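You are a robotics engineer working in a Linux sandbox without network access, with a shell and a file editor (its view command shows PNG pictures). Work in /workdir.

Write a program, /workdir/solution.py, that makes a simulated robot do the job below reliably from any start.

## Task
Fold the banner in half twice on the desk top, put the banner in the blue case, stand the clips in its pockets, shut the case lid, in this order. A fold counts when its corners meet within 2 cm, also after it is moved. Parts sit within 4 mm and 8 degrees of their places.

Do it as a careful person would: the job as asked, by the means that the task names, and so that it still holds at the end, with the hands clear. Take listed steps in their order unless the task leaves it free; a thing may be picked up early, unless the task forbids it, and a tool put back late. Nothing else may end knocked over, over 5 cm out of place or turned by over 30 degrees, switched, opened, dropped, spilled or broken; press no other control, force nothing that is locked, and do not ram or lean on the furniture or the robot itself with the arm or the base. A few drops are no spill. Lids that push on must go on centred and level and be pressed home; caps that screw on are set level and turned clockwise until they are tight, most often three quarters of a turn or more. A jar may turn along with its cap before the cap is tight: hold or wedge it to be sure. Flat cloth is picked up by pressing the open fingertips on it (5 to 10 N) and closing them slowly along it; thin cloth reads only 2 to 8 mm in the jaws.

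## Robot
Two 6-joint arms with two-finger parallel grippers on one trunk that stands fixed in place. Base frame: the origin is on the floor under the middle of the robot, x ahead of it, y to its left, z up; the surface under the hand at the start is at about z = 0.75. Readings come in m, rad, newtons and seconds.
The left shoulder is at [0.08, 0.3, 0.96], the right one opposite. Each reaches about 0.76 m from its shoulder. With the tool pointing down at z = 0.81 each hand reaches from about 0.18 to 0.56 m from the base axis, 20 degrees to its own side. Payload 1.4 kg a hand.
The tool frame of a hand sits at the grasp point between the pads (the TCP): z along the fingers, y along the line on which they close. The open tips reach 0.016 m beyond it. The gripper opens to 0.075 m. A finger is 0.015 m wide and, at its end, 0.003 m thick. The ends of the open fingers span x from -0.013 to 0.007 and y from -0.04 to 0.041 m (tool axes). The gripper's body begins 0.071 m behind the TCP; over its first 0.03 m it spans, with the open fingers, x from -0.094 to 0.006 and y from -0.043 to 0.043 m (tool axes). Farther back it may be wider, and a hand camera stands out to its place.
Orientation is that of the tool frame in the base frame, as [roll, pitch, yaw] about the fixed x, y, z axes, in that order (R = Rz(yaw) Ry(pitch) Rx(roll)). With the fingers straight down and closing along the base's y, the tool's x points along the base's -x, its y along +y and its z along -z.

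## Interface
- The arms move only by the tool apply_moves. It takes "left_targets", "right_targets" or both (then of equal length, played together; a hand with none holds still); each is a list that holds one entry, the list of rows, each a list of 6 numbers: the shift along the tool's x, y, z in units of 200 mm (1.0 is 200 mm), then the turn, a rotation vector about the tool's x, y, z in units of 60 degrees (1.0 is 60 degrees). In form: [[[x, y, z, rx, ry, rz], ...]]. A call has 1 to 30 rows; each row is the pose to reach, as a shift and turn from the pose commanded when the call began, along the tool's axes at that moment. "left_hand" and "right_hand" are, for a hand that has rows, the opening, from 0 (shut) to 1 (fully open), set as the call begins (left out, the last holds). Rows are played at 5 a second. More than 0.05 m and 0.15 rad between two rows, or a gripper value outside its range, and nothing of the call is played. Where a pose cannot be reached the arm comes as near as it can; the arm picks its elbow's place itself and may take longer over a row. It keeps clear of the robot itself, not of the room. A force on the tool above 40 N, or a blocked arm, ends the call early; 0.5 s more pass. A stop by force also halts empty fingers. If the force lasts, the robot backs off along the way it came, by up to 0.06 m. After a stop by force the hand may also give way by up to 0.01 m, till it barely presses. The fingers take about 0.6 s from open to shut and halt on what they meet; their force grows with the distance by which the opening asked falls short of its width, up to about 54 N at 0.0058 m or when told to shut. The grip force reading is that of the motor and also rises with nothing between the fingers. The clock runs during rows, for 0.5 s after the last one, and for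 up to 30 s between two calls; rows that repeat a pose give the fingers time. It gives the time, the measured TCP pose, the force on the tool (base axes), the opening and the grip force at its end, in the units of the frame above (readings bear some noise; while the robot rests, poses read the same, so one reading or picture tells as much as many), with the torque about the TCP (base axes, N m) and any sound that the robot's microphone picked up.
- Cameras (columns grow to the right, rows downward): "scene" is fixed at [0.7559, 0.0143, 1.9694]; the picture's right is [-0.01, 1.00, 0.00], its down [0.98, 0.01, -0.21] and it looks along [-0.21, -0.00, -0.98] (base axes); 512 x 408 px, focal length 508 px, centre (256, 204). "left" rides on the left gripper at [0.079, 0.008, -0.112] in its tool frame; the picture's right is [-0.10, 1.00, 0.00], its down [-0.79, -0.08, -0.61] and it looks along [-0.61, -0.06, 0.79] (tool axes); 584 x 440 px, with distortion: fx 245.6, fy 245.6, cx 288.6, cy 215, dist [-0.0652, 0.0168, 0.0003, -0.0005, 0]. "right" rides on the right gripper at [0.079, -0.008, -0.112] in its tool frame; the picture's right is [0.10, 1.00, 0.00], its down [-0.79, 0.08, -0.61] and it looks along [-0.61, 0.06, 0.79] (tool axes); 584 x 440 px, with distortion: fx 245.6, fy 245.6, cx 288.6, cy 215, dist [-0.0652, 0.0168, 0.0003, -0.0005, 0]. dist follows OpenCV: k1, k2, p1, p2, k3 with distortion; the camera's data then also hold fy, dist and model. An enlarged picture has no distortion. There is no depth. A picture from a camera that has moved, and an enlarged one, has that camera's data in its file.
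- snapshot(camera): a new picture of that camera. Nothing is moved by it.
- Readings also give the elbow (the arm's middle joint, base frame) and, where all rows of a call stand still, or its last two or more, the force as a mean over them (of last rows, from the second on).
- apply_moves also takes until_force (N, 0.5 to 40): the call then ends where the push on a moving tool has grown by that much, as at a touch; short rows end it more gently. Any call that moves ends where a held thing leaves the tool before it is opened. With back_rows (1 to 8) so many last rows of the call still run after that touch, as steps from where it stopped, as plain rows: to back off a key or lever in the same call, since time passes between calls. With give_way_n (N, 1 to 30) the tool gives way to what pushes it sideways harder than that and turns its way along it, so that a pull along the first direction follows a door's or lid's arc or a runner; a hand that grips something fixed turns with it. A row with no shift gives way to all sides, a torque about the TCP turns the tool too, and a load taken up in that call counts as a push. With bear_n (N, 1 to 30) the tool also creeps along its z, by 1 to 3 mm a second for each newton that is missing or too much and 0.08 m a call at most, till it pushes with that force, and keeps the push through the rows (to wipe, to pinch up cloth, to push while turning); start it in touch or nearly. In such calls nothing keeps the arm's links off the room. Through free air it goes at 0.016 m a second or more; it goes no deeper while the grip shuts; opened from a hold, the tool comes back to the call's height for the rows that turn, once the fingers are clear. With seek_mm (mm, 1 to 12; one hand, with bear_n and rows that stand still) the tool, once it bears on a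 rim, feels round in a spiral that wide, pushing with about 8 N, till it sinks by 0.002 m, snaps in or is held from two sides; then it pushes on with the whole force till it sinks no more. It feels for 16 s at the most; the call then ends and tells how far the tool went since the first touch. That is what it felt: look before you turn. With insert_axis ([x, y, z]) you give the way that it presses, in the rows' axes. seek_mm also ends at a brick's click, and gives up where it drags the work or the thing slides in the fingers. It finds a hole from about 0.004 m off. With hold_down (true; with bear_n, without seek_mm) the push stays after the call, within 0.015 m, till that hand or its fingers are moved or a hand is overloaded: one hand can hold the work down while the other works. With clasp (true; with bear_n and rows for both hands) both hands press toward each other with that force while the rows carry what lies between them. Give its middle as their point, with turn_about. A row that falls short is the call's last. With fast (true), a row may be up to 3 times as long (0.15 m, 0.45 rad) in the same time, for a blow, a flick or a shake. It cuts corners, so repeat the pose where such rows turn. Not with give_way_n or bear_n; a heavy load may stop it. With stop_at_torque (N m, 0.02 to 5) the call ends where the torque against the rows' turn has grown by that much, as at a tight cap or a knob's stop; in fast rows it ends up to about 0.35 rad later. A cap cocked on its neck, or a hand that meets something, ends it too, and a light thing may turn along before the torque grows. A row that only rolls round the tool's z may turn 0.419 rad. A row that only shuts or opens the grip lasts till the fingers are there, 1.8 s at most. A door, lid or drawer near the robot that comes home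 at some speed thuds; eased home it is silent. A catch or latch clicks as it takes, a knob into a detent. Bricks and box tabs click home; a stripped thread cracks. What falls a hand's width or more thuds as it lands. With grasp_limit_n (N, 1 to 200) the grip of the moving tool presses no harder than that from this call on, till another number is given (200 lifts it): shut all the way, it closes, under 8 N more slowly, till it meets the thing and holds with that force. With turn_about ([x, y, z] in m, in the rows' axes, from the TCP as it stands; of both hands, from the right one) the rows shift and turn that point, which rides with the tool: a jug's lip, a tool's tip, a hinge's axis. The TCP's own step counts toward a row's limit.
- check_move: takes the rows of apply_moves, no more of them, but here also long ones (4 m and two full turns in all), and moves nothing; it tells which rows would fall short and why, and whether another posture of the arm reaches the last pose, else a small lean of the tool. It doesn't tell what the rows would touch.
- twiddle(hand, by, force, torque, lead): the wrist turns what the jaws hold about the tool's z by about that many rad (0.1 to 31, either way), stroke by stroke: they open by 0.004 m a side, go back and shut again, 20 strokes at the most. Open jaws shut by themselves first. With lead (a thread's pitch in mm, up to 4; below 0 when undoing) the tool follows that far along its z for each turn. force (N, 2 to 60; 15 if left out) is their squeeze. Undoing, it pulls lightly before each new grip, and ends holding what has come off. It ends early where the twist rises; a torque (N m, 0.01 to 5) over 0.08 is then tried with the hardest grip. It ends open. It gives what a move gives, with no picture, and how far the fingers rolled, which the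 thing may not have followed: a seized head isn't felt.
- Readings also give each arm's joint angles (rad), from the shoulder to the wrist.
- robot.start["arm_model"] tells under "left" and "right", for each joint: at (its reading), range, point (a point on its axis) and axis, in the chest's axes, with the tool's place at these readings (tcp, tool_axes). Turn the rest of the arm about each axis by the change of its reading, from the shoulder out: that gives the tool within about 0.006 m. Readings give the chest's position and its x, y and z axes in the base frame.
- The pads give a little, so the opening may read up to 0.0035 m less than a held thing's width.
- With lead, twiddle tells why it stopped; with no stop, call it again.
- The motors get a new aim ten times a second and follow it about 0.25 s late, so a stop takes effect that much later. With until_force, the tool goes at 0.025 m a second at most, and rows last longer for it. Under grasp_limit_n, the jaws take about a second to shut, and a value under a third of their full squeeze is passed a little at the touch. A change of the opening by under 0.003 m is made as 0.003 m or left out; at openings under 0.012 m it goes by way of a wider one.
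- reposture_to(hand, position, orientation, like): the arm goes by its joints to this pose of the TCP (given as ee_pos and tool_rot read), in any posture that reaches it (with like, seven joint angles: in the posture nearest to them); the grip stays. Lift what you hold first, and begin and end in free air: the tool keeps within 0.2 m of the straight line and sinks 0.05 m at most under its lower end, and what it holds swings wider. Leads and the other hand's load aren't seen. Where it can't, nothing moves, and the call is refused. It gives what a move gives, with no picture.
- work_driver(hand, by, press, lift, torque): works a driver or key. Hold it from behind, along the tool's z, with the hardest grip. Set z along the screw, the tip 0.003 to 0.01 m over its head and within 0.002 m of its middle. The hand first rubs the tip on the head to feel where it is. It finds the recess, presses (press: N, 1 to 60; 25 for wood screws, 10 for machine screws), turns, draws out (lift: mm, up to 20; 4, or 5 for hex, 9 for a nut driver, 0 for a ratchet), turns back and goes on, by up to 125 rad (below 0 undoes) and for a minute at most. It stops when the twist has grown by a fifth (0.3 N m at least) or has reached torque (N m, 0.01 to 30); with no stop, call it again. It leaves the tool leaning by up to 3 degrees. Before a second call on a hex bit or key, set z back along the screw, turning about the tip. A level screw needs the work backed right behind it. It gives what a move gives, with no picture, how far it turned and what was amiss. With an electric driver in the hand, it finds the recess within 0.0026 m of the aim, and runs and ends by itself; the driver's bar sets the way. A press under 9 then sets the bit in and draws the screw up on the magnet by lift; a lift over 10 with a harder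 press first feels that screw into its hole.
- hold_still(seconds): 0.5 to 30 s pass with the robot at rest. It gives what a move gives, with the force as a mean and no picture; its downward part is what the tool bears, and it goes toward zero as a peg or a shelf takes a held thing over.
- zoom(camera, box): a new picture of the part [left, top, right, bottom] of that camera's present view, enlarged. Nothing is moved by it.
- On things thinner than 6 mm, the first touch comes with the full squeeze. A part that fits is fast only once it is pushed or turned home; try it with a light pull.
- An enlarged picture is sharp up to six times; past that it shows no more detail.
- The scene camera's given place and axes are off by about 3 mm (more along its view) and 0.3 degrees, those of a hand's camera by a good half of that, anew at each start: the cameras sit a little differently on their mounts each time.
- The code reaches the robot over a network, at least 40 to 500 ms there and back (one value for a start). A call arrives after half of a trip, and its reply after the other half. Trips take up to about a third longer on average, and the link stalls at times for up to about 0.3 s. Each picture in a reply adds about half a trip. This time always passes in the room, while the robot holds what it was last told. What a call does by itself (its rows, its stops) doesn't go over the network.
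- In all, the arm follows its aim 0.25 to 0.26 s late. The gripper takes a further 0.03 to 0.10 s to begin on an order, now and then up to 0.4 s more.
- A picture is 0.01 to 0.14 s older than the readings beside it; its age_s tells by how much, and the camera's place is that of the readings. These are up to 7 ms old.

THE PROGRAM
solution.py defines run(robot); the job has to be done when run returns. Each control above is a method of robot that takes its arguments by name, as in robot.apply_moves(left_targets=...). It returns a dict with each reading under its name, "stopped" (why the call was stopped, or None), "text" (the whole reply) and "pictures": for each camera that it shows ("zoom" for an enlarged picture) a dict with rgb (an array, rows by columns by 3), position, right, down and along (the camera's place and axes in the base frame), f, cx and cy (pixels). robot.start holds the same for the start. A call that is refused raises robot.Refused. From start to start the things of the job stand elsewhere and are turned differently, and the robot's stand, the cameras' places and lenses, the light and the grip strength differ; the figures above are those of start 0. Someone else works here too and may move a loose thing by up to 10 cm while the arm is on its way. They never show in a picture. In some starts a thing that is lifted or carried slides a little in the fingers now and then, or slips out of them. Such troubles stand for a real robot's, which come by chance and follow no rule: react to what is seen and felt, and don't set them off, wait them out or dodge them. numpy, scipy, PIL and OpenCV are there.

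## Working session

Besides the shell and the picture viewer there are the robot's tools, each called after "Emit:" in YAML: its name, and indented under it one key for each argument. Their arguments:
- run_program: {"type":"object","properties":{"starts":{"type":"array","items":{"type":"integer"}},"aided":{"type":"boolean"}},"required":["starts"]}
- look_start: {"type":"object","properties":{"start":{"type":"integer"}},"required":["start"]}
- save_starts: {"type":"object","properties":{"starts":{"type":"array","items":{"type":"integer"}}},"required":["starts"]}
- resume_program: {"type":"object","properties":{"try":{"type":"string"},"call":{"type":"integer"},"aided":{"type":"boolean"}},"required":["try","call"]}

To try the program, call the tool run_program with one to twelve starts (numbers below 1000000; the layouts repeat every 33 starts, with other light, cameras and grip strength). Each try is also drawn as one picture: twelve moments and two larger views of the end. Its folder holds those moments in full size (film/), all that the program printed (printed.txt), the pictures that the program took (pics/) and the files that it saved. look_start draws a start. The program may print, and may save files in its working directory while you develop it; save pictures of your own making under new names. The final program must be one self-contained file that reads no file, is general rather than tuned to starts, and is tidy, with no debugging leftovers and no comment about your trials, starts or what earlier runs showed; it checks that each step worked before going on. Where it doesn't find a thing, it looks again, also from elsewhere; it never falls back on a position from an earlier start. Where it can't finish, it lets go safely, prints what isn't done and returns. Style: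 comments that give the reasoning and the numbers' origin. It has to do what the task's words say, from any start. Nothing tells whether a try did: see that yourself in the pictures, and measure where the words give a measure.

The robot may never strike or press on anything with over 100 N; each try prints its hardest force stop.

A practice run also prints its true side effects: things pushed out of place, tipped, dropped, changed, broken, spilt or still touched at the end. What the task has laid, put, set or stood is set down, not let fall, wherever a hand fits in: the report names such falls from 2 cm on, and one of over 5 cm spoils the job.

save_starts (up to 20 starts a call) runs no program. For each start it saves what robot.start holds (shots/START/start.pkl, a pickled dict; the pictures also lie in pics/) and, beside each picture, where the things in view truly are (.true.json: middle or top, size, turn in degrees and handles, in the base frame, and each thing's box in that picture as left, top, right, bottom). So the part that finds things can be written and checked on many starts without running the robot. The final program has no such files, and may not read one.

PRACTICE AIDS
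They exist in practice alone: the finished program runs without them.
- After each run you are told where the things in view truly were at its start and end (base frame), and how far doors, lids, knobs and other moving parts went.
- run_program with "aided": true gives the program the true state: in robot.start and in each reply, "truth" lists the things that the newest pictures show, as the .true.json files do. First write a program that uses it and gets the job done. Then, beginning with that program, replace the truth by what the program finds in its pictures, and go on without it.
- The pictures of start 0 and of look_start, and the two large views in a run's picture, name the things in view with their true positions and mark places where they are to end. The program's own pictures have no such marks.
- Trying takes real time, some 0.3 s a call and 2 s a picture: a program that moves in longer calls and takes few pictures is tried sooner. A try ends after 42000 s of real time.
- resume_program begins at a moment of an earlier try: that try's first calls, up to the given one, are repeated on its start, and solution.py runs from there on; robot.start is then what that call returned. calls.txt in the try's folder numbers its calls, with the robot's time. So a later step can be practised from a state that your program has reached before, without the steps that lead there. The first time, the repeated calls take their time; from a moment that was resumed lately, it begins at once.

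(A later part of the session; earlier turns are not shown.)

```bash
            arms.follow({p.hand: [p.pose(0.04)] for p in open_hands}, 0.1, wait=1)
        return False

    def _press_and_close(self, pinches):
        """Returns why it was stopped, if it was."""
        arms = self.arms
        stopped = arms.follow({p.hand: [p.pose(0.012)] for p in pinches}, 0.1, wait=1)
        # Going on the same way, the joints keep the same lag, so what is off here can be taken out on the way down.
        shifts = {p.hand: (p.pose(0.012)[0] - arms.pose(p.hand)[0])[:2] for p in pinches}
        stopped = stopped or arms.follow({p.hand: [p.pose(-PINCH_DEPTH, shifts[p.hand])] for p in pinches}, 0.07)
        if stopped:
            return stopped
        for p in pinches:
            p.slip = (arms.pose(p.hand)[0] - p.pose(0)[0])[:2]
        dbg_pinch(self, pinches, 'press')
        for share in (1 / 3, 2 / 3, 1):
            stopped = stopped or arms.play({p.hand: [p.pose(-PINCH_DEPTH, shifts[p.hand], share)] for p in pinches},
                                           {p.hand: p.opening * (1 - share) for p in pinches}, grasp_limit_n=30)
        dbg_pinch(self, pinches, 'shut')
        arms.follow({p.hand: [p.pose(0.025, shut=1)] for p in pinches}, 0.12, wait=1)
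        dbg_pinch(self, pinches, 'up')
        return stopped

    def release(self, ways, opening=0.06):
        """Open the fingers, each hand going its way meanwhile so that the pinched loop can unroll there, and lift them."""
        arms, starts = self.arms, dict(self.arms.aim)
        for share in (0.5, 1):
            # Where the closing line slopes, the hand rises by what the lower finger would sink.
            shifts = {hand: share * opening / 2 * np.append(way, abs(starts[hand][1][2, 1])) for hand, way in ways.items()}
            arms.play({hand: [within_reach(hand, (starts[hand][0] + shift, starts[hand][1]))] for hand, shift in shifts.items()},
                      dict.fromkeys(ways, share * opening))
        arms.follow({hand: [raised(arms.aim[hand], 0.05)] for hand in ways}, 0.1)

    def let_go(self):
        """Set down what the hands hold, in the middle of the free desk if it hangs from them, and draw them back."""
        arms = self.arms
        holding = [hand for hand in HANDS if self.holds(hand)]
        if any(fingertips(arms.pose(hand))[2] > DESK_Z + 0.045 for hand in holding):
            self.park([hand for hand in HANDS if hand not in holding])
            lane = Lane([max(self.edge + 0.1, 0.32), self.case.place[1] + 0.38], 0.0)
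            height = max(arms.aim[hand][0][2] for hand in holding) - DESK_Z
            grasp = Grasp(dict.fromkeys(HANDS, POINTING_DOWN), {hand: 0.11 * SIDE[hand] for hand in HANDS}, height)
            path = [grasp.poses(lane, 0.12 * (1 - share), share * height + 0.015) for share in (0.8, 0.4, 0)]
            arms.follow({hand: [poses[hand] for poses in path] for hand in holding}, 0.2)
        shut = [hand for hand in HANDS if arms.gap(hand) < 0.025 and stride(arms.aim[hand], PARKED[hand]) > 0.01]
        if shut:
            arms.grip(dict.fromkeys(shut, 0.04))
        self.park()

    def carry(self, stations, speed=0.2, **options):
        """Both hands through a list of pairs of poses. Returns whether both still hold."""
        stopped = self.arms.follow({hand: [station[hand] for station in stations] for hand in HANDS}, speed, **options)
        return not stopped and all(map(self.holds, HANDS))

    def span(self):
        return norm(fingertips(self.arms.pose("left")) - fingertips(self.arms.pose("right")))

    def hang(self, grasp, lane):
        """Lift what both hands hold off the desk, turning the pair to face along the lane. Returns whether they hold."""
        starts = [fingertips(self.arms.aim[hand]) for hand in HANDS]
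        middle, slant = (starts[0] + starts[1]) / 2, wrap(bearing(starts[0] - starts[1]) - np.pi / 2)
        goal = at(lane.point(-HANG_BACK, np.mean(list(grasp.lefts.values()))), grasp.drop + 0.06)
        spans = [norm((starts[0] - starts[1])[:2]), grasp.lefts["left"] - grasp.lefts["right"]]
        before = {hand: yawed(-slant) @ self.arms.aim[hand][1] for hand in HANDS}
        stations = []
        for share in np.linspace(0, 1, 7)[1:]:
            # The pair turns before it is high, where the forearms would be in each other's way.
            turned = min(1.0, 1.5 * share)
            way = Lane((middle + (goal - middle) * share)[:2], slant + (lane.slant - slant) * turned)
            axes = {hand: turn(turn_between(before[hand], grasp.axes[hand]) * turned) @ before[hand] for hand in HANDS}
            lefts = {hand: SIDE[hand] * np.interp(share, [0, 1], spans) / 2 for hand in HANDS}
            stations.append(Grasp(axes, lefts, 0).poses(way, 0, middle[2] - DESK_Z + (goal[2] - middle[2]) * share**0.8))
        return self.carry(stations, 0.25)

    def shake(self, swings):
        """A few jerks make layers that cling to each other fall open."""
        rows = {hand: [within_reach(hand, (self.arms.aim[hand][0] + swing * share, self.arms.aim[hand][1]))
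                       for share in (1, 1, 0, 0, 1, 1, 0, 0, 1, 0)] for hand, swing in swings.items()}
        return not self.arms.play(rows, wait=6) and all(map(self.holds, swings))

    def shake_out(self, lane):
        return self.shake({hand: np.append(0.05 * lane.ahead - 0.005 * SIDE[hand] * lane.left, -0.03) for hand in HANDS})
E
cat > src/55_spread.py <<'E'
# ---------------------------------------------------------------------------------------------
# Spreading the banner out
# ---------------------------------------------------------------------------------------------

DIAGONAL = np.hypot(LONG, SHORT)
GRIP_INSET = 0.04  # a roughly pinched corner is held about this far in
DROPS = {SHORT: LONG - GRIP_INSET, LONG: SHORT - GRIP_INSET, DIAGONAL: LONG * SHORT / DIAGONAL}


class Spreader(ClothHands):
    """Opens the heap out: by a corner, then by the diagonal, then by an edge.

    Each time the banner is hung and laid down again, the part that hung lowest lies nearest to the robot, and smooth.
    """

    def take_diagonal(self, view):
        """Hung by a corner, the banner's lowest point is the opposite one: lay that down and take it too."""
        arms = self.arms

        def unlikeness(tip):
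            return tip.angle - 5 * norm(tip.place - view.middle)

        tips = sorted(view.tips or [view.tip_toward([-1, 0])], key=unlikeness)
        choices = [choice for tip in tips[:4] for choice in self.pinch_choices("left", tip)[:1]]
        if not choices:
            return self.fetch(view)
        pinch = min(choices, key=lambda choice: 0.3 * choice.cost + unlikeness(choice.tip))
        if not self.pinch([pinch]):
            return False
        x, y = max(self.edge + 0.1, 0.34), max(self.case.place[1] + 0.18, -0.15)
        end = min(y + 0.39, self.case.place[1] + 0.68)
        path = [((pinch.tip.place + [x, y + 0.2]) / 2, 0.3), ((x, y), 0.51), ((x, y + 0.1), 0.42), ((x, y + 0.27), 0.27), ((x, end), 0.18)]
        path = [fingertips_at("left", at(*station), tool(outward("left", station[0]))) for station in path]
        if arms.go("left", *path[:2], speed=0.3, wait=2) or not self.shake({"left": np.array([0.0, 0.05, -0.06])}):
            return False
        dbg_hung(self, 'single')
        if arms.go("left", *path[2:], speed=0.3) or not self.holds("left"):
            return False
        view = self.eyes.banner()
        dbg_view(view, self)
        if not view.found:
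            return False
        choices = self.pinch_choices("right", view.tip_toward(unit(view.middle - path[-1][0][:2]) + [0, -1]))
        return self.pinch_any([choice for choice in choices if all(
            between_arms({"left": arms.aim["left"], "right": choice.pose(rise)}) > ARM_ROOM for rise in (0, 0.1))])

    def pinch_any(self, choices):
        return bool(choices) and self.pinch(choices[:1])

    def fetch(self, view):
        """With no tip in the left hand's reach, draw the banner nearer by any part of it."""
        for hand, toward in product(HANDS, ([-1, 0], [-1, 1], [-1, -1])):
            if self.pinch_any(self.pinch_choices(hand, view.tip_toward(toward))):
                point = fingertips(self.arms.aim[hand])
                self.arms.go(hand, fingertips_at(hand, point + [0, 0, 0.2], tool(outward(hand, point))))
                break
        return False

    @staticmethod
    def clean_edge(view, lane):
        """The trailing edge's two corners if they are square, a short side apart and joined by a straight outline, or None."""
        edge = Lane.behind([view.tip_toward(side * lane.left - lane.ahead) for side in (1, -1)])
        corners = [view.corner(edge.corner(0, side * SHORT / 2), 0.03) for side in (1, -1)]
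        if None in corners:
            return None
        bends = np.abs((view.stretch(corners[0].index, corners[1].index) - corners[0].place) @ edge.ahead).max()
        off = norm(corners[0].place - corners[1].place) - SHORT
        log('edge', mm(corners[0].place), mm(corners[1].place), 'off', mm(off), 'bends', mm(bends), 'missing', mm([c.missing for c in corners]))
        return corners if -0.02 < off < 0.012 and bends < 0.015 and max(corner.missing for corner in corners) < 0.008 else None

    @staticmethod
    def edges_of(view, lane, held):
        """The pairs of tips that should be ends of a short side, failing that of a long one.

        Laid by its diagonal the banner is two triangles, each with a short side from an end of the diagonal to its apex.
        """
        near = [view.tip_toward(0.5 * side * lane.left - lane.ahead) for side in (1, -1)]
        far = [view.tip_toward(side * lane.left + 0.4 * lane.ahead) for side in (1, -1)]
        edges = [near] if held == SHORT else [(far[0], near[0]), (near[1], far[1])]
        log('edges', [(mm(a.place), mm(b.place), mm(norm(a.place - b.place))) for a, b in edges])
        return ([tips for tips in edges if 0.22 < norm(tips[0].place - tips[1].place) < 0.33]
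                or [tips for tips in edges if 0.33 <= norm(tips[0].place - tips[1].place) < 0.43])

    def ease_after(self, held):
        """A function that tells what the next pinches will cost once the banner, held by that length, lies in a lane."""
        def cost(lane):
            if held == SHORT and self.by_middle:
                return pinching_cost(self.best_pair([[Tip.side(lane.point(LONG / 2, side * SHORT / 2), -side * lane.left) for side in (1, -1)]], GATHER))
            if held == SHORT:
                return pinching_cost(self.best_pair([[lane.corner(0, side * SHORT / 2) for side in (1, -1)]], EDGEWISE))
            apex = 0.07 if held == DIAGONAL else LONG / 2
            ends = [(lane.corner(DROPS[held], held / 2), lane.corner(0, apex)), (lane.corner(0, -apex), lane.corner(DROPS[held], -held / 2))]
            return pinching_cost(self.best_pair(ends, (*ROUGH[:1], 0.4, ROUGH[2])))
        return cost

    def hang_and_lay(self, least):
        """Hang the banner taut, shake it and lay it out. Returns the lane and the length of what was held, or None.

        least is the shortest that this can be.
        """
        arms = self.arms
        slant = bearing(arms.aim["left"][0] - arms.aim["right"][0]) - np.pi / 2
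        # Hands that point nearly along their arms take least room; a twisted grip does no harm at this stage.
        axes = {hand: tool(np.clip(wrap(yaw_of(arms.aim[hand][1]) - slant) + 0.4 * SIDE[hand], -0.7, 0.7) - 0.4 * SIDE[hand])
                for hand in HANDS}

        def grasp(span, held=least):
            return Grasp(axes, {hand: SIDE[hand] * span / 2 for hand in HANDS}, DROPS[held])

        span = max(least - 0.17, 0.17)
        lane = Lane([max(self.edge + 0.07, 0.3), max(self.case.place[1] + 0.37, 0.0)], 0.0)
        if not self.hang(grasp(span), lane):
            return None
        # The arms are soft: where the hands no longer follow, the cloth is taut.
        lags = []
        while span < DIAGONAL - 0.04 and span - self.span() < 0.02:
            span += 0.025
            if not self.carry([grasp(span).poses(lane, -HANG_BACK, DROPS[least] + 0.06)], 0.1):
                return None
            lags.append(span - self.span())
        span = self.span() - 0.008
        held = min(DROPS, key=lambda length: abs(length - 2 * GRIP_INSET - span))
        log('taut', mm(span), 'held', held, 'lags', mm(lags))
        grasp, far = grasp(span, held), min(DROPS[held], 0.3 if self.by_middle else 0.26)
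        stations = grasp.grazing() + [(far, max(grasp.drop - far - 0.01, 0.02)), (far, 0.012)]
        lanes = self.lanes(held, far, np.arange(-0.15, 0.5, 0.15), 0.04 if held == DIAGONAL else 0.07)
        lane, cost = self.best_lane(grasp, lanes, [stations[-1], stations[0]], self.ease_after(held))
        log('lane', mm(lane.origin), round(lane.slant, 2), 'cost', round(cost, 1))
        if not (self.carry([grasp.poses(lane, -HANG_BACK, grasp.drop + 0.07)]) and self.shake_out(lane)):
            return None
        dbg_hung(self, 'shaken')
        if not self.carry([grasp.poses(lane, *station) for station in stations], 0.17):
            return None
        self.release(dict.fromkeys(HANDS, 0.6 * lane.ahead), 0.05)
        return lane, held

    def spread(self, rounds, make_room):
        """Returns the picture and the two near corners once a short side lies smooth there, or None."""
        laid, repeats = None, 0
        for _ in range(rounds):
            if laid is None:
                make_room()
            view, pair = self.look(), None
            if laid and view.area > 0.05 and repeats < 3:
                corners = self.clean_edge(view, laid[0])
                if corners:
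                    return view, corners
                pair = self.best_pair(self.edges_of(view, *laid), layers=2)
            repeats = repeats + 1 if pair else 0
            log('ROUND', 'edge' if pair else 'diagonal', laid and laid[1])
            holding = self.pinch(pair) if pair else self.take_diagonal(view)
            # An edge that wasn't got mostly still lies as it did.
            laid = self.hang_and_lay(SHORT if pair else DIAGONAL) if holding else pair and laid
            self.let_go()
        return None
E
cat > src/60_fold.py <<'E'
# ---------------------------------------------------------------------------------------------
# Folding
# ---------------------------------------------------------------------------------------------


def strip_ends(lane):
    """The two ends of the once folded banner in a lane, each as the left and the right hand's tip."""
    return [(lane.corner(0, -SHORT / 2), lane.corner(LONG / 2, -SHORT / 2)), (lane.corner(LONG / 2, SHORT / 2), lane.corner(0, SHORT / 2))]


def folding_stations(grasp, length):
    """Ahead and height: out till the lower half lies on the desk, and back to where the cameras see its corners."""
    half = length / 2
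    return grasp.grazing() + [(half - 0.015, grasp.drop - half - 0.005), (0.62 * half + 0.015, 0.55 * half), (length - grasp.drop + 0.05, 0.055)]


class Folder(Spreader):
    """Each fold: take an end by its corners, hang the banner, lay its lower half down, and bring the end back onto it."""

    def plan_fold(self, ends, length, layers, slants, onward):
        """The best pinches at one of these ends and the lane to fold in, or None."""
        lanes = self.lanes(norm(ends[0][0].place - ends[0][1].place), length / 2, slants)
        best, least, onward = None, np.inf, lru_cache(None)(onward)
        for pinches in sorted((pair for tips in ends for pair in islice(self.pairs(tips, EDGEWISE, layers), 12)), key=pinching_cost):
            grasp = Grasp.of(pinches, length)
            stations = folding_stations(grasp, length)
            lane, cost = self.best_lane(grasp, lanes, [(length - grasp.drop, 0.01), stations[3], stations[0]], onward,
                                        least - pinching_cost(pinches))
            if lane:
                best, least = (pinches, lane), cost + pinching_cost(pinches)
        log('plan', best and ([(mm(p.tip.place), round(np.degrees(p.yaw)), p.tilt) for p in best[0]], mm(best[1].origin), round(best[1].slant, 2)), round(least, 1))
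        return best

    def fold(self, ends, length, layers, slants, onward):
        """Fold the banner, which is this long, by one of these ends. Returns the lane in which it then lies, or None."""
        pinches, lane = self.plan_fold(ends, length, layers, slants, onward) or (None, None)
        if pinches is None or not self.pinch(pinches, flat=True):
            return None
        held, grasp = Lane.behind([p.tip for p in pinches]), Grasp.of(pinches, length)
        width, stations = norm(pinches[0].tip.place - pinches[1].tip.place), folding_stations(grasp, length)
        if not self.hang(grasp, lane):
            return None
        for attempt in range(3):
            if attempt and not self.carry([grasp.poses(lane, 0.1, 0.6 * grasp.drop), grasp.poses(lane, -HANG_BACK, grasp.drop + 0.07)]):
                return None
            if not (self.shake_out(lane) if attempt or layers == 1 else self.carry([self.arms.aim], wait=4)):
                return None
            dbg_hung(self, 'hang')
            if not self.carry([grasp.poses(lane, *station) for station in stations], [0.15] * 4 + [0.12] * 2):
                return None
            corners = self.lower_corners(grasp, lane, stations[-1], width, layers)
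            if corners:
                break
        else:
            self.carry([grasp.poses(lane, 0.1, 0.015)])
            return None
        end = Lane.behind(corners)
        turning = yawed(end.slant - held.slant)[:2, :2]
        places = {p.hand: corner.place + turning @ (p.anchor - p.tip.place) for p, corner in zip(pinches, corners)}

        def over(short, height):
            return both_at({hand: at(place + short * end.ahead, height) for hand, place in places.items()}, grasp.turned(end.slant))

        if not self.carry([over(0.012, 0.028), over(0, 0.005 + 2 * layers * LAYER)], 0.06):
            return None
        self.arms.settle(HANDS, 0.0025, 2)
        dbg_release(self, 'down', end, places)
        self.release({p.hand: -turning @ p.closing for p in pinches})
        dbg_release(self, 'open', end, places)
        return end

    def lower_corners(self, grasp, lane, station, width, layers):
        """The trailing edge's corners as the hands' cameras see them, or None if one is tucked under or isn't found."""
        for shift in (0, -0.025, 0.025):
            if shift and not self.carry([grasp.poses(lane, station[0] + shift, station[1])], 0.1):
                return None
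            views = [self.eyes.banner_near(hand, lane.point(0, SIDE[hand] * width / 2), layers * LAYER) for hand in HANDS]
            edge = lane
            for within in (0.07, 0.025):
                corners = [view.corner(edge.corner(0, side * width / 2), within) for view, side in zip(views, (1, -1))]
                if None in corners:
                    break
                edge = Lane.behind(corners)
            for hand, corner in zip(HANDS, corners): dbg_corner(lane.corner(0, SIDE[hand] * width / 2), corner, hand)
            if None not in corners:
                whole = abs(norm(corners[0].place - corners[1].place) - width) < 0.018
                return corners if whole and max(corner.missing for corner in corners) < 0.01 else None
        return None

    def ease_of_second_fold(self, lane):
        return pinching_cost(self.best_pair(strip_ends(lane), EDGEWISE, 2))

    def fold_by_middle(self, view, corners):
        """Lift the banner by the middles of its long sides, so that its halves hang together, and lay these down."""
        tips = []
        for corner, way in zip(corners, (-1, 1)):
            side = view.line[(corner.index + way * np.arange(300)) % len(view.line)]
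            place = side[np.argmax(np.linalg.norm(side - corner.place, axis=1) >= LONG / 2)]
            tips.append(Tip.side(place, way * across(unit(place - corner.place))))
        pinches = self.best_pair([tips], GATHER)
        if pinches is None or not self.pinch(pinches):
            return None
        grasp = Grasp.of(pinches, (LONG - GATHER[2]) / 2)
        stations = grasp.grazing() + [(grasp.drop, 0.03), (grasp.drop + 0.02, 0.008)]
        lane, cost = self.best_lane(grasp, self.lanes(SHORT, LONG / 2, np.arange(-0.3, 0.61, 0.15)), [stations[-1], stations[0]], self.ease_of_second_fold)
        log('lane', mm(lane.origin), round(lane.slant, 2), 'cost', round(cost, 1))
        if not (self.hang(grasp, lane) and self.shake_out(lane)):
            return None
        dbg_hung(self, 'hang')
        if not self.carry([grasp.poses(lane, *station) for station in stations], 0.13):
            return None
        dbg_release(self, 'down', lane, None)
        self.release(dict.fromkeys(HANDS, 1.5 * lane.ahead), 0.04)
        dbg_release(self, 'open', lane, None)
        return lane

    def rectangle(self, view, lane, depth, width):
        """The lane of a rectangle of about this size that the outline shows, and its corners by their (ahead, left) signs."""
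        tips = {(ahead, side): view.tip_toward((2 * ahead - 1) * lane.ahead + side * lane.left) for ahead in (0, 1) for side in (1, -1)}
        edge = Lane.behind([tips[0, 1], tips[0, -1]])
        corners = {(ahead, side): view.corner(Tip(tip.place, edge.corner(ahead * depth, side * width / 2).edges), 0.03)
                   for (ahead, side), tip in tips.items()}
        log('rectangle', round(edge.slant, 2), [c and (mm(edge.local(c.place - edge.origin)), mm(c.missing)) for c in corners.values()])
        return edge, corners

    def fold_once(self, view, corners):
        """Short side onto short side. Returns the strip's ends if the corners meet, else None."""
        if self.by_middle:
            lane = self.fold_by_middle(view, corners)
        else:
            lane = self.fold([corners], LONG, 1, np.arange(-0.3, 0.61, 0.15), self.ease_of_second_fold)
        self.let_go()
        if lane is None:
            return None
        lane, corners = self.rectangle(self.look(), lane, LONG / 2, SHORT)
        if not dbg_fold(self, 1, lane): return None
        ends = [(corners[0, -1], corners[1, -1]), (corners[1, 1], corners[0, 1])]
        return [tips for tips in ends if None not in tips]

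    def packet_pinch(self, tip):
        """The right hand's best pinch at the middle of the packet's side, with the packet to the fingers' left, or None."""
        return next((p for p in self.pinch_choices("right", tip, SCOOP, 4) if p.closing @ across(heading(p.yaw)) > 0), None)

    def fold_again(self, ends):
        """One end of the strip onto the other. Returns the packet's lane if the corners meet, else None."""
        def onward(lane):
            pinch = self.packet_pinch(Tip.side(lane.point(SHORT / 4, -LONG / 4), lane.left))
            return pinching_cost(pinch and [pinch])

        lane = self.fold(ends, SHORT, 2, np.arange(-1.5, 1.51, 0.25), onward)
        self.let_go()
        if lane is None:
            return None
        view = self.look()
        lane, corners = self.rectangle(view, lane, SHORT / 2, LONG / 2)
        if not dbg_fold(self, 2, lane): return None
        return view, lane
E
cat > src/65_stow.py <<'E'
# ---------------------------------------------------------------------------------------------
# Putting the banner in the case
# ---------------------------------------------------------------------------------------------

BAY_X = (DIVIDER_X[1] + CASE_INSIDE) / 2  # the middle of the banner's part of the case


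class Stower(Folder):
    """Takes the packet by the middle of a short side, all layers together, and draws it into the case."""

    def stow(self, view, lane):
        self.locate_case()
        arms, case = self.arms, self.case
        box = cv2.boxPoints(cv2.minAreaRect(view.line.astype(np.float32))).astype(float)
        box = box[np.argsort(box @ lane.left)]
        side, length = box[:2].mean(0), norm(box[2:].mean(0) - box[:2].mean(0))
        inward = unit(box[2:].mean(0) - side)
        side = view.line[np.argmin(np.abs((view.line - side) @ across(inward)) + 0.1 * (view.line - side) @ inward)]
        length = (box[2:].mean(0) - side) @ inward
        pinch = self.packet_pinch(Tip.side(side, inward))
        log('STOW', mm(side), mm(length), round(bearing(inward) - np.pi / 2, 2), pinch and pinch.tilt)
        if pinch is None or not self.pinch([pinch]):
            return False
        dbg_hung(self, 'lifted')
        behind = length - (pinch.anchor - side) @ inward
        rest = length / 2 - behind

        def station(y, height, lean=0.2):
            axes = yawed(case.yaw) @ turn([lean, 0, 0]) @ tool(0, 0.25)
            return fingertips_at("right", case.point([BAY_X, y, height]), axes)

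        if self.variant:
            lifted = fingertips_at("right", at(pinch.anchor + 0.04 * inward, behind + 0.05), arms.aim["right"][1])
            path = [lifted, station(0.19, behind + 0.08, 0), station(0.115, behind + 0.06, 0),
                    station(0.105, behind + 0.01, 0), station(0.06, behind - 0.03), station(rest + 0.02, 0.05)]
        else:
            start = case.local(at(pinch.anchor, 0))[1]
            path = [station(max(start - 0.04, 0.19), 0.08), station(0.14, 0.095), station(0.08, 0.09), station(0.02, 0.065), station(rest - 0.01, 0.055)]
        for part in (path[:3], path[3:]):
            if arms.go("right", *part, speed=0.1, wait=1) or not self.holds("right"):
                return False
            dbg_hung(self, 'over'); self.eyes.from_hand("right")
        arms.go("right", station(rest, CASE_FLOOR + 0.012), speed=0.05)
        dbg_release(self, 'down', Lane([0, 0], 0), None)
        self.release({"right": -0.8 * across(heading(case.yaw))})
        dbg_release(self, 'open', Lane([0, 0], 0), None)
        self.park()
        return self.stowed()

    def stowed(self):
        """Whether the banner lies within the walls and clear of the pockets."""
        eyes = self.eyes
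        self.locate_case()
        low, high = self.case.place - 0.2, self.case.place + [0.2, 0.3]
        view = BannerView(eyes.desk(low, high), low, high, 0.015)
        dbg_view(view, self)
        if not view.found:
            return False
        local = self.case.local(np.column_stack([view.line, np.zeros(len(view.line))]))
        log('STOWED x', mm([local[:, 0].min(), local[:, 0].max()]), 'y', mm([local[:, 1].min(), local[:, 1].max()]))
        dbg_fold(self, 3, Lane([0, 0], 0))
        return local[:, 0].min() > DIVIDER_X[0] - 0.003 and np.abs(local[:, :2]).max() < CASE_HALF
E
python3 - <<'P'
def sub(f,a,b,n=1):
    s=open(f).read(); assert s.count(a)>=1,(f,a); open(f,'w').write(s.replace(a,b,n))
sub('src/10_motion.py','from itertools import chain, product','from itertools import chain, islice, product')
sub('src/30_bannerview.py','''for side in (-1, 1)])

''','''for side in (-1, 1)])

    @classmethod
    def side(cls, place, inward):
        """A place on a straight edge."""
        tip = cls(place, [-across(inward), across(inward)])
        tip.inward = inward
        return tip

''')
s=open('src/40_eyes.py').read()
a=s.index('    def corner(self, hand'); b=s.index('    def clips(self')
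s=s[:a]+'''    def banner_near(self, hand, place, height):
        """The banner round a place, as that hand's camera shows it."""
        view = BannerView(self.from_hand(hand), place - 0.13, place + 0.13, height)
        dbg_near(view, hand)
        return view

'''+s[b:]
open('src/40_eyes.py','w').write(s)
s=open('dev/dbg.py').read()
a=s.index('def dbg_corner'); b=s.index('def dbg_pinch')
s=s[:a]+'''_V={}
def dbg_near(v,hand): _V[hand]=v
def dbg_corner(ex,c,hand):
    v=_V[hand]
    log('  corner',hand[0],'exp',mm(ex.place),'got',c and (mm(c.place-ex.place),mm(c.missing)))
    im=np.ascontiguousarray(v.camera.sample(v.camera.rgb,v.chart.points)[...,::-1])
    px=lambda p:tuple(int(round(x)) for x in ((p-v.chart.low)/v.chart.cell)[::-1])
    if v.found:
        for p in v.line[v.seen][::3]: cv2.circle(im,px(p),0,(0,255,0),-1)
    cv2.circle(im,px(ex.place),2,(255,255,0),-1)
    if c: cv2.circle(im,px(c.place),2,(0,0,255),-1)
    _N[0]+=1; cv2.imwrite(f'corner{_N[0]:02d}.jpg',im)
'''+s[b:]
a=s.index('def dbg_release'); b=s.index('def dbg_pocket')
s=s[:a]+'''def inlane(C,lane): return mm([[*lane.local(c[:2]-lane.origin),c[2]-.75] for c in C])
def dbg_release(s,tag,lane,places):
    a=s.arms
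    for h in HANDS:
        if stride(a.aim[h],PARKED[h])>.01: s.eyes.robot.snapshot(camera=h)
    C=corners(s.eyes.robot.last)
    if tag=='down': log('  tips',[(inlane([fingertips(a.pose(h))],lane),places and mm(lane.local(fingertips(a.pose(h))[:2]-places[h])),round(np.degrees(yaw_of(a.pose(h)[1])-lane.slant)),round(float(np.arccos(-a.pose(h)[1][2,2])),2)) for h in HANDS])
    if C is not None: log('  ',tag,inlane(C,lane))
def dbg_fold(s,n,lane):
    C=corners(s.eyes.robot.last)
    if C is None: return True
    if n==1:
        i=np.argsort(C[:,:2]@lane.left); e=[]
        for k in (i[2:],i[:2]):
            k=k[np.argsort(C[k,2])]; e.append(C[k[1]]-C[k[0]])
        worst=max(map(norm,e)); log('FOLD1 true',mm(worst),'top-bottom l,r',[mm([*lane.local(x[:2]),x[2]]) for x in e],inlane(C,lane))
    else:
        worst=max(norm(p-q) for p in C for q in C); log('FOLD%d true'%n,mm(worst),inlane(C,lane))
    checkpoint(f'fold{n}',s.arms,s.eyes,(lane.origin,lane.slant))
    return worst<(.045 if n==1 else .06)
'''+s[b:]
open('dev/dbg.py','w').write(s)
P
cat > dev/e17.py <<'E'
VAR={0:(0,0),1:(1,1),2:(0,1),3:(1,0),4:(0,0),5:(1,1),6:(1,0),10:(0,1),13:(0,1),16:(1,0),22:(0,0),24:(1,1)}
def main(robot):
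    CAP[0]=380
    n=which(robot); a,e=begin(robot)
    clips,cloth=ClipHands(a,e),Stower(a,e)
    cloth.by_middle,cloth.variant=VAR.get(n,(n%2,n//2%2))
    for attempt in range(3):
        flat=cloth.spread(7,clips.clear_lane)
        if not flat: break
        checkpoint('flat',a,e)
        ends=cloth.fold_once(*flat)
        packet=ends and cloth.fold_again(ends)
        if packet:
            log('STOW RESULT',cloth.stow(*packet)); break
        if a.state['time']>290: break
    cloth.let_go()
E
cat > dev/t8.py <<'E'
exec(open('/workdir/dev/lib.py').read())
import time
class E: pass
def crew(x,y):
    e=E(); e.case=e.first_case=Case(x,y,0); return Stower(None,e)
L=[(-.515,.435),(-.465,.485),(-.315,.435),(-.265,.385),(-.265,.485),(-.215,.435),(-.215,.485),(-.165,.385),(-.165,.435),(-.115,.435)]
def d(ps): return ps and [(round(np.degrees(p.yaw)),p.tilt) for p in ps]
for (y,x) in L[int(sys.argv[1])::2]:
    c=crew(x,y); print('==',y,x)
    axes={h:tool(-.4*SIDE[h]) for h in HANDS}
    for held,c.by_middle in ((DIAGONAL,0),(SHORT,1),(SHORT,0)):
        t=time.time()
        g=Grasp(axes,{h:SIDE[h]*(held-.08)/2 for h in HANDS},DROPS[held]); far=min(DROPS[held],.3 if c.by_middle else .26)
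        lanes=c.lanes(held,far,np.arange(-.15,.5,.15),.04 if held==DIAGONAL else .07)
        lane,cost=c.best_lane(g,lanes,[(far,.012),g.grazing()[0]],c.ease_after(held))
        print(held,c.by_middle,mm(lane.origin),round(lane.slant,2),'cost',round(cost,1),'next',round(c.ease_after(held)(lane),1),'t',round(time.time()-t,1))
    t=time.time()
    ps,lane=c.plan_fold([[lane.corner(0,s*.15) for s in(1,-1)]],LONG,1,np.arange(-.3,.61,.15),c.ease_of_second_fold); print('  t',round(time.time()-t,1)); t=time.time()
    def onward(lane):
        pinch = c.packet_pinch(Tip.side(lane.point(SHORT / 4, -LONG / 4), lane.left))
        return pinching_cost(pinch and [pinch])
    r=c.plan_fold(strip_ends(lane),SHORT,2,np.arange(-1.5,1.51,.25),onward); print('  t',round(time.time()-t,1),r and round(onward(r[1]),1))
E
export OMP_NUM_THREADS=1 OPENBLAS_NUM_THREADS=1; python3 dev/t8.py 0 > /tmp/a0 2>&1 & python3 dev/t8.py 1 > /tmp/a1 2>&1; wait; cat /tmp/a0 /tmp/a1
```

```text
== -0.515 0.435
0.5 0 [300,-67] 0.0 cost 0.7 next 0.1 t 0.2
0.3 1 [330,13] 0.0 cost 2.1 next 0.5 t 1.1
0.3 0 [330,-17] 0.0 cost 1.3 next 0.2 t 0.8
plan ([('[330,133]', 0, 0), ('[330,-167]', 0, 0)], '[415,-43]', np.float64(0.6)) 1.6
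  t 11.7
plan ([('[495,193]', -56, 0), ('[330,80]', 34, 0.45)], '[330,-7]', np.float64(0.0)) 1.3
  t 2.5 0.1
== -0.315 0.435
0.5 0 [300,133] 0.0 cost 1.1 next 0.4 t 0.2
0.3 1 [330,63] 0.0 cost 2.4 next 0.7 t 1.1
0.3 0 [330,93] 0.0 cost 1.4 next 0.2 t 0.6
plan ([('[330,243]', 0, 0), ('[330,-57]', 90, 0)], '[415,37]', np.float64(0.6)) 1.6
  t 12.2
plan ([('[495,273]', 34, 0), ('[330,160]', 34, 0.45)], '[330,103]', np.float64(0.0)) 1.3
  t 1.4 0.1
== -0.265 0.485
0.5 0 [350,183] 0.0 cost 2.4 next 1.0 t 0.3
0.3 1 [402,186] -0.15 cost 6.5 next 3.9 t 0.8
0.3 0 [380,113] 0.0 cost 2.0 next 0.2 t 0.6
plan ([('[380,263]', 0, 0), ('[380,-37]', 90, 0)], '[380,113]', np.float64(0.0)) 2.5
  t 11.7
plan ([('[580,263]', 90, 0), ('[380,263]', 90, 0.75)], '[475,137]', np.float64(-1.25)) 3.8
  t 9.7 0.4
== -0.215 0.485
0.5 0 [350,233] 0.0 cost 2.6 next 1.0 t 0.3
0.3 1 [380,163] 0.0 cost 12.5 next 10.0 t 0.8
0.3 0 [380,163] 0.0 cost 2.1 next 0.2 t 0.5
plan ([('[380,313]', 0, 0), ('[380,13]', 90, 0)], '[380,133]', np.float64(0.0)) 2.9
  t 11.2
plan ([('[580,283]', 90, 0), ('[380,283]', 90, 0.75)], '[464,193]', np.float64(-1.0)) 3.9
  t 6.2 0.4
== -0.165 0.435
0.5 0 [300,283] 0.0 cost 2.3 next 1.0 t 0.3
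0.3 1 [352,316] -0.15 cost 5.3 next 2.7 t 0.7
0.3 0 [330,213] 0.0 cost 1.8 next 0.2 t 0.4
plan ([('[330,363]', 0, 0), ('[330,63]', 90, 0)], '[374,235]', np.float64(-0.3)) 2.8
  t 11.4
plan ([('[330,92]', -17, 0.3), ('[521,33]', 73, 0.45)], '[330,163]', np.float64(0.0)) 2.6
  t 3.1 0.5
== -0.465 0.485
0.5 0 [350,-17] 0.0 cost 1.5 next 0.5 t 0.2
0.3 1 [380,33] 0.0 cost 3.7 next 1.5 t 1.0
0.3 0 [380,33] 0.0 cost 1.9 next 0.2 t 0.9
plan ([('[380,183]', 0, 0), ('[380,-117]', 90, 0)], '[465,-23]', np.float64(0.6)) 1.9
  t 10.5
plan ([('[545,213]', 34, 0), ('[380,100]', 34, 0.45)], '[380,73]', np.float64(0.0)) 1.3
  t 1.0 0.1
== -0.265 0.385
0.5 0 [300,183] 0.0 cost 1.5 next 0.7 t 0.3
0.3 1 [322,186] -0.15 cost 2.8 next 1.0 t 1.3
0.3 0 [300,113] 0.0 cost 1.2 next 0.2 t 0.4
plan ([('[300,263]', 0, 0), ('[300,-37]', 90, 0)], '[344,165]', np.float64(-0.3)) 1.7
  t 12.6
plan ([('[300,22]', -17, 0.3), ('[491,-37]', 73, 0.3)], '[325,90]', np.float64(0.25)) 2.0
  t 3.6 0.1
== -0.215 0.435
0.5 0 [300,233] 0.0 cost 1.7 next 0.7 t 0.2
0.3 1 [330,163] 0.0 cost 3.8 next 2.0 t 1.0
0.3 0 [330,163] 0.0 cost 1.5 next 0.2 t 0.4
plan ([('[330,313]', 0, 0), ('[330,13]', 90, 0)], '[374,215]', np.float64(-0.3)) 2.4
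  t 12.3
plan ([('[330,72]', -17, 0.3), ('[521,13]', 73, 0.45)], '[330,113]', np.float64(0.0)) 2.3
  t 1.6 0.1
== -0.165 0.385
0.5 0 [337,250] 0.15 cost 6.4 next 2.1 t 0.4
0.3 1 [322,316] -0.15 cost 4.1 next 1.9 t 0.8
0.3 0 [300,213] 0.0 cost 1.4 next 0.2 t 0.3
plan ([('[300,363]', 0, 0), ('[300,63]', 90, 0)], '[344,265]', np.float64(-0.3)) 2.5
  t 12.3
plan ([('[300,122]', -17, 0.3), ('[491,63]', 73, 0.45)], '[325,197]', np.float64(-0.25)) 2.4
  t 2.6 0.2
== -0.115 0.435
0.5 0 [300,333] 0.0 cost 4.2 next 2.2 t 0.2
0.3 1 [330,293] 0.0 cost 12.6 next 10.0 t 0.6
0.3 0 [330,263] 0.0 cost 2.3 next 0.5 t 0.6
plan ([('[330,413]', 0, 0), ('[330,113]', 90, 0.15)], '[374,375]', np.float64(-0.3)) 4.4
  t 10.6
plan ([('[330,232]', -17, 0.3), ('[521,173]', 61, 0.75)], '[330,213]', np.float64(0.0)) 4.1
  t 4.7 0.8
```

```bash
cd /workdir && ls && ls src dev && wc -c src/*.py
```

```text
__pycache__
dev
old
pics
runs
shots
solution.py
src
src_v1
start0
v
dev:
am.py
b.sh
base0.py
cm.py
cm2.py
cm3.py
colstat.py
dbg.py
e1.py
e10.py
e11.py
e12.py
e13.py
e14.py
e15.py
e16.py
e17.py
e2.py
e3.py
e4.py
e5.py
e6.py
e7.py
e8.py
e9.py
kfit.py
last.sh
lib.py
mock.py
pics.sh
poseerr.py
ps.py
r.sh
sheet.py
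t1.py
t2.py
t3.py
t4.py
t5.py
t6.py
t7.py
t8.py
tv.py
views.sh

src:
10_motion.py
20_pictures.py
25_fitting.py
27_models.py
30_bannerview.py
35_clipview.py
40_eyes.py
45_calibration.py
48_crew.py
50_cloth.py
55_spread.py
60_fold.py
65_stow.py
70_clips.py
80_lid.py
 17087 src/10_motion.py
  5098 src/20_pictures.py
  7053 src/25_fitting.py
  3747 src/27_models.py
  7549 src/30_bannerview.py
  2234 src/35_clipview.py
  9686 src/40_eyes.py
  4964 src/45_calibration.py
  4764 src/48_crew.py
 17248 src/50_cloth.py
  8787 src/55_spread.py
  9017 src/60_fold.py
  3352 src/65_stow.py
 15536 src/70_clips.py
  3593 src/80_lid.py
119715 total
```

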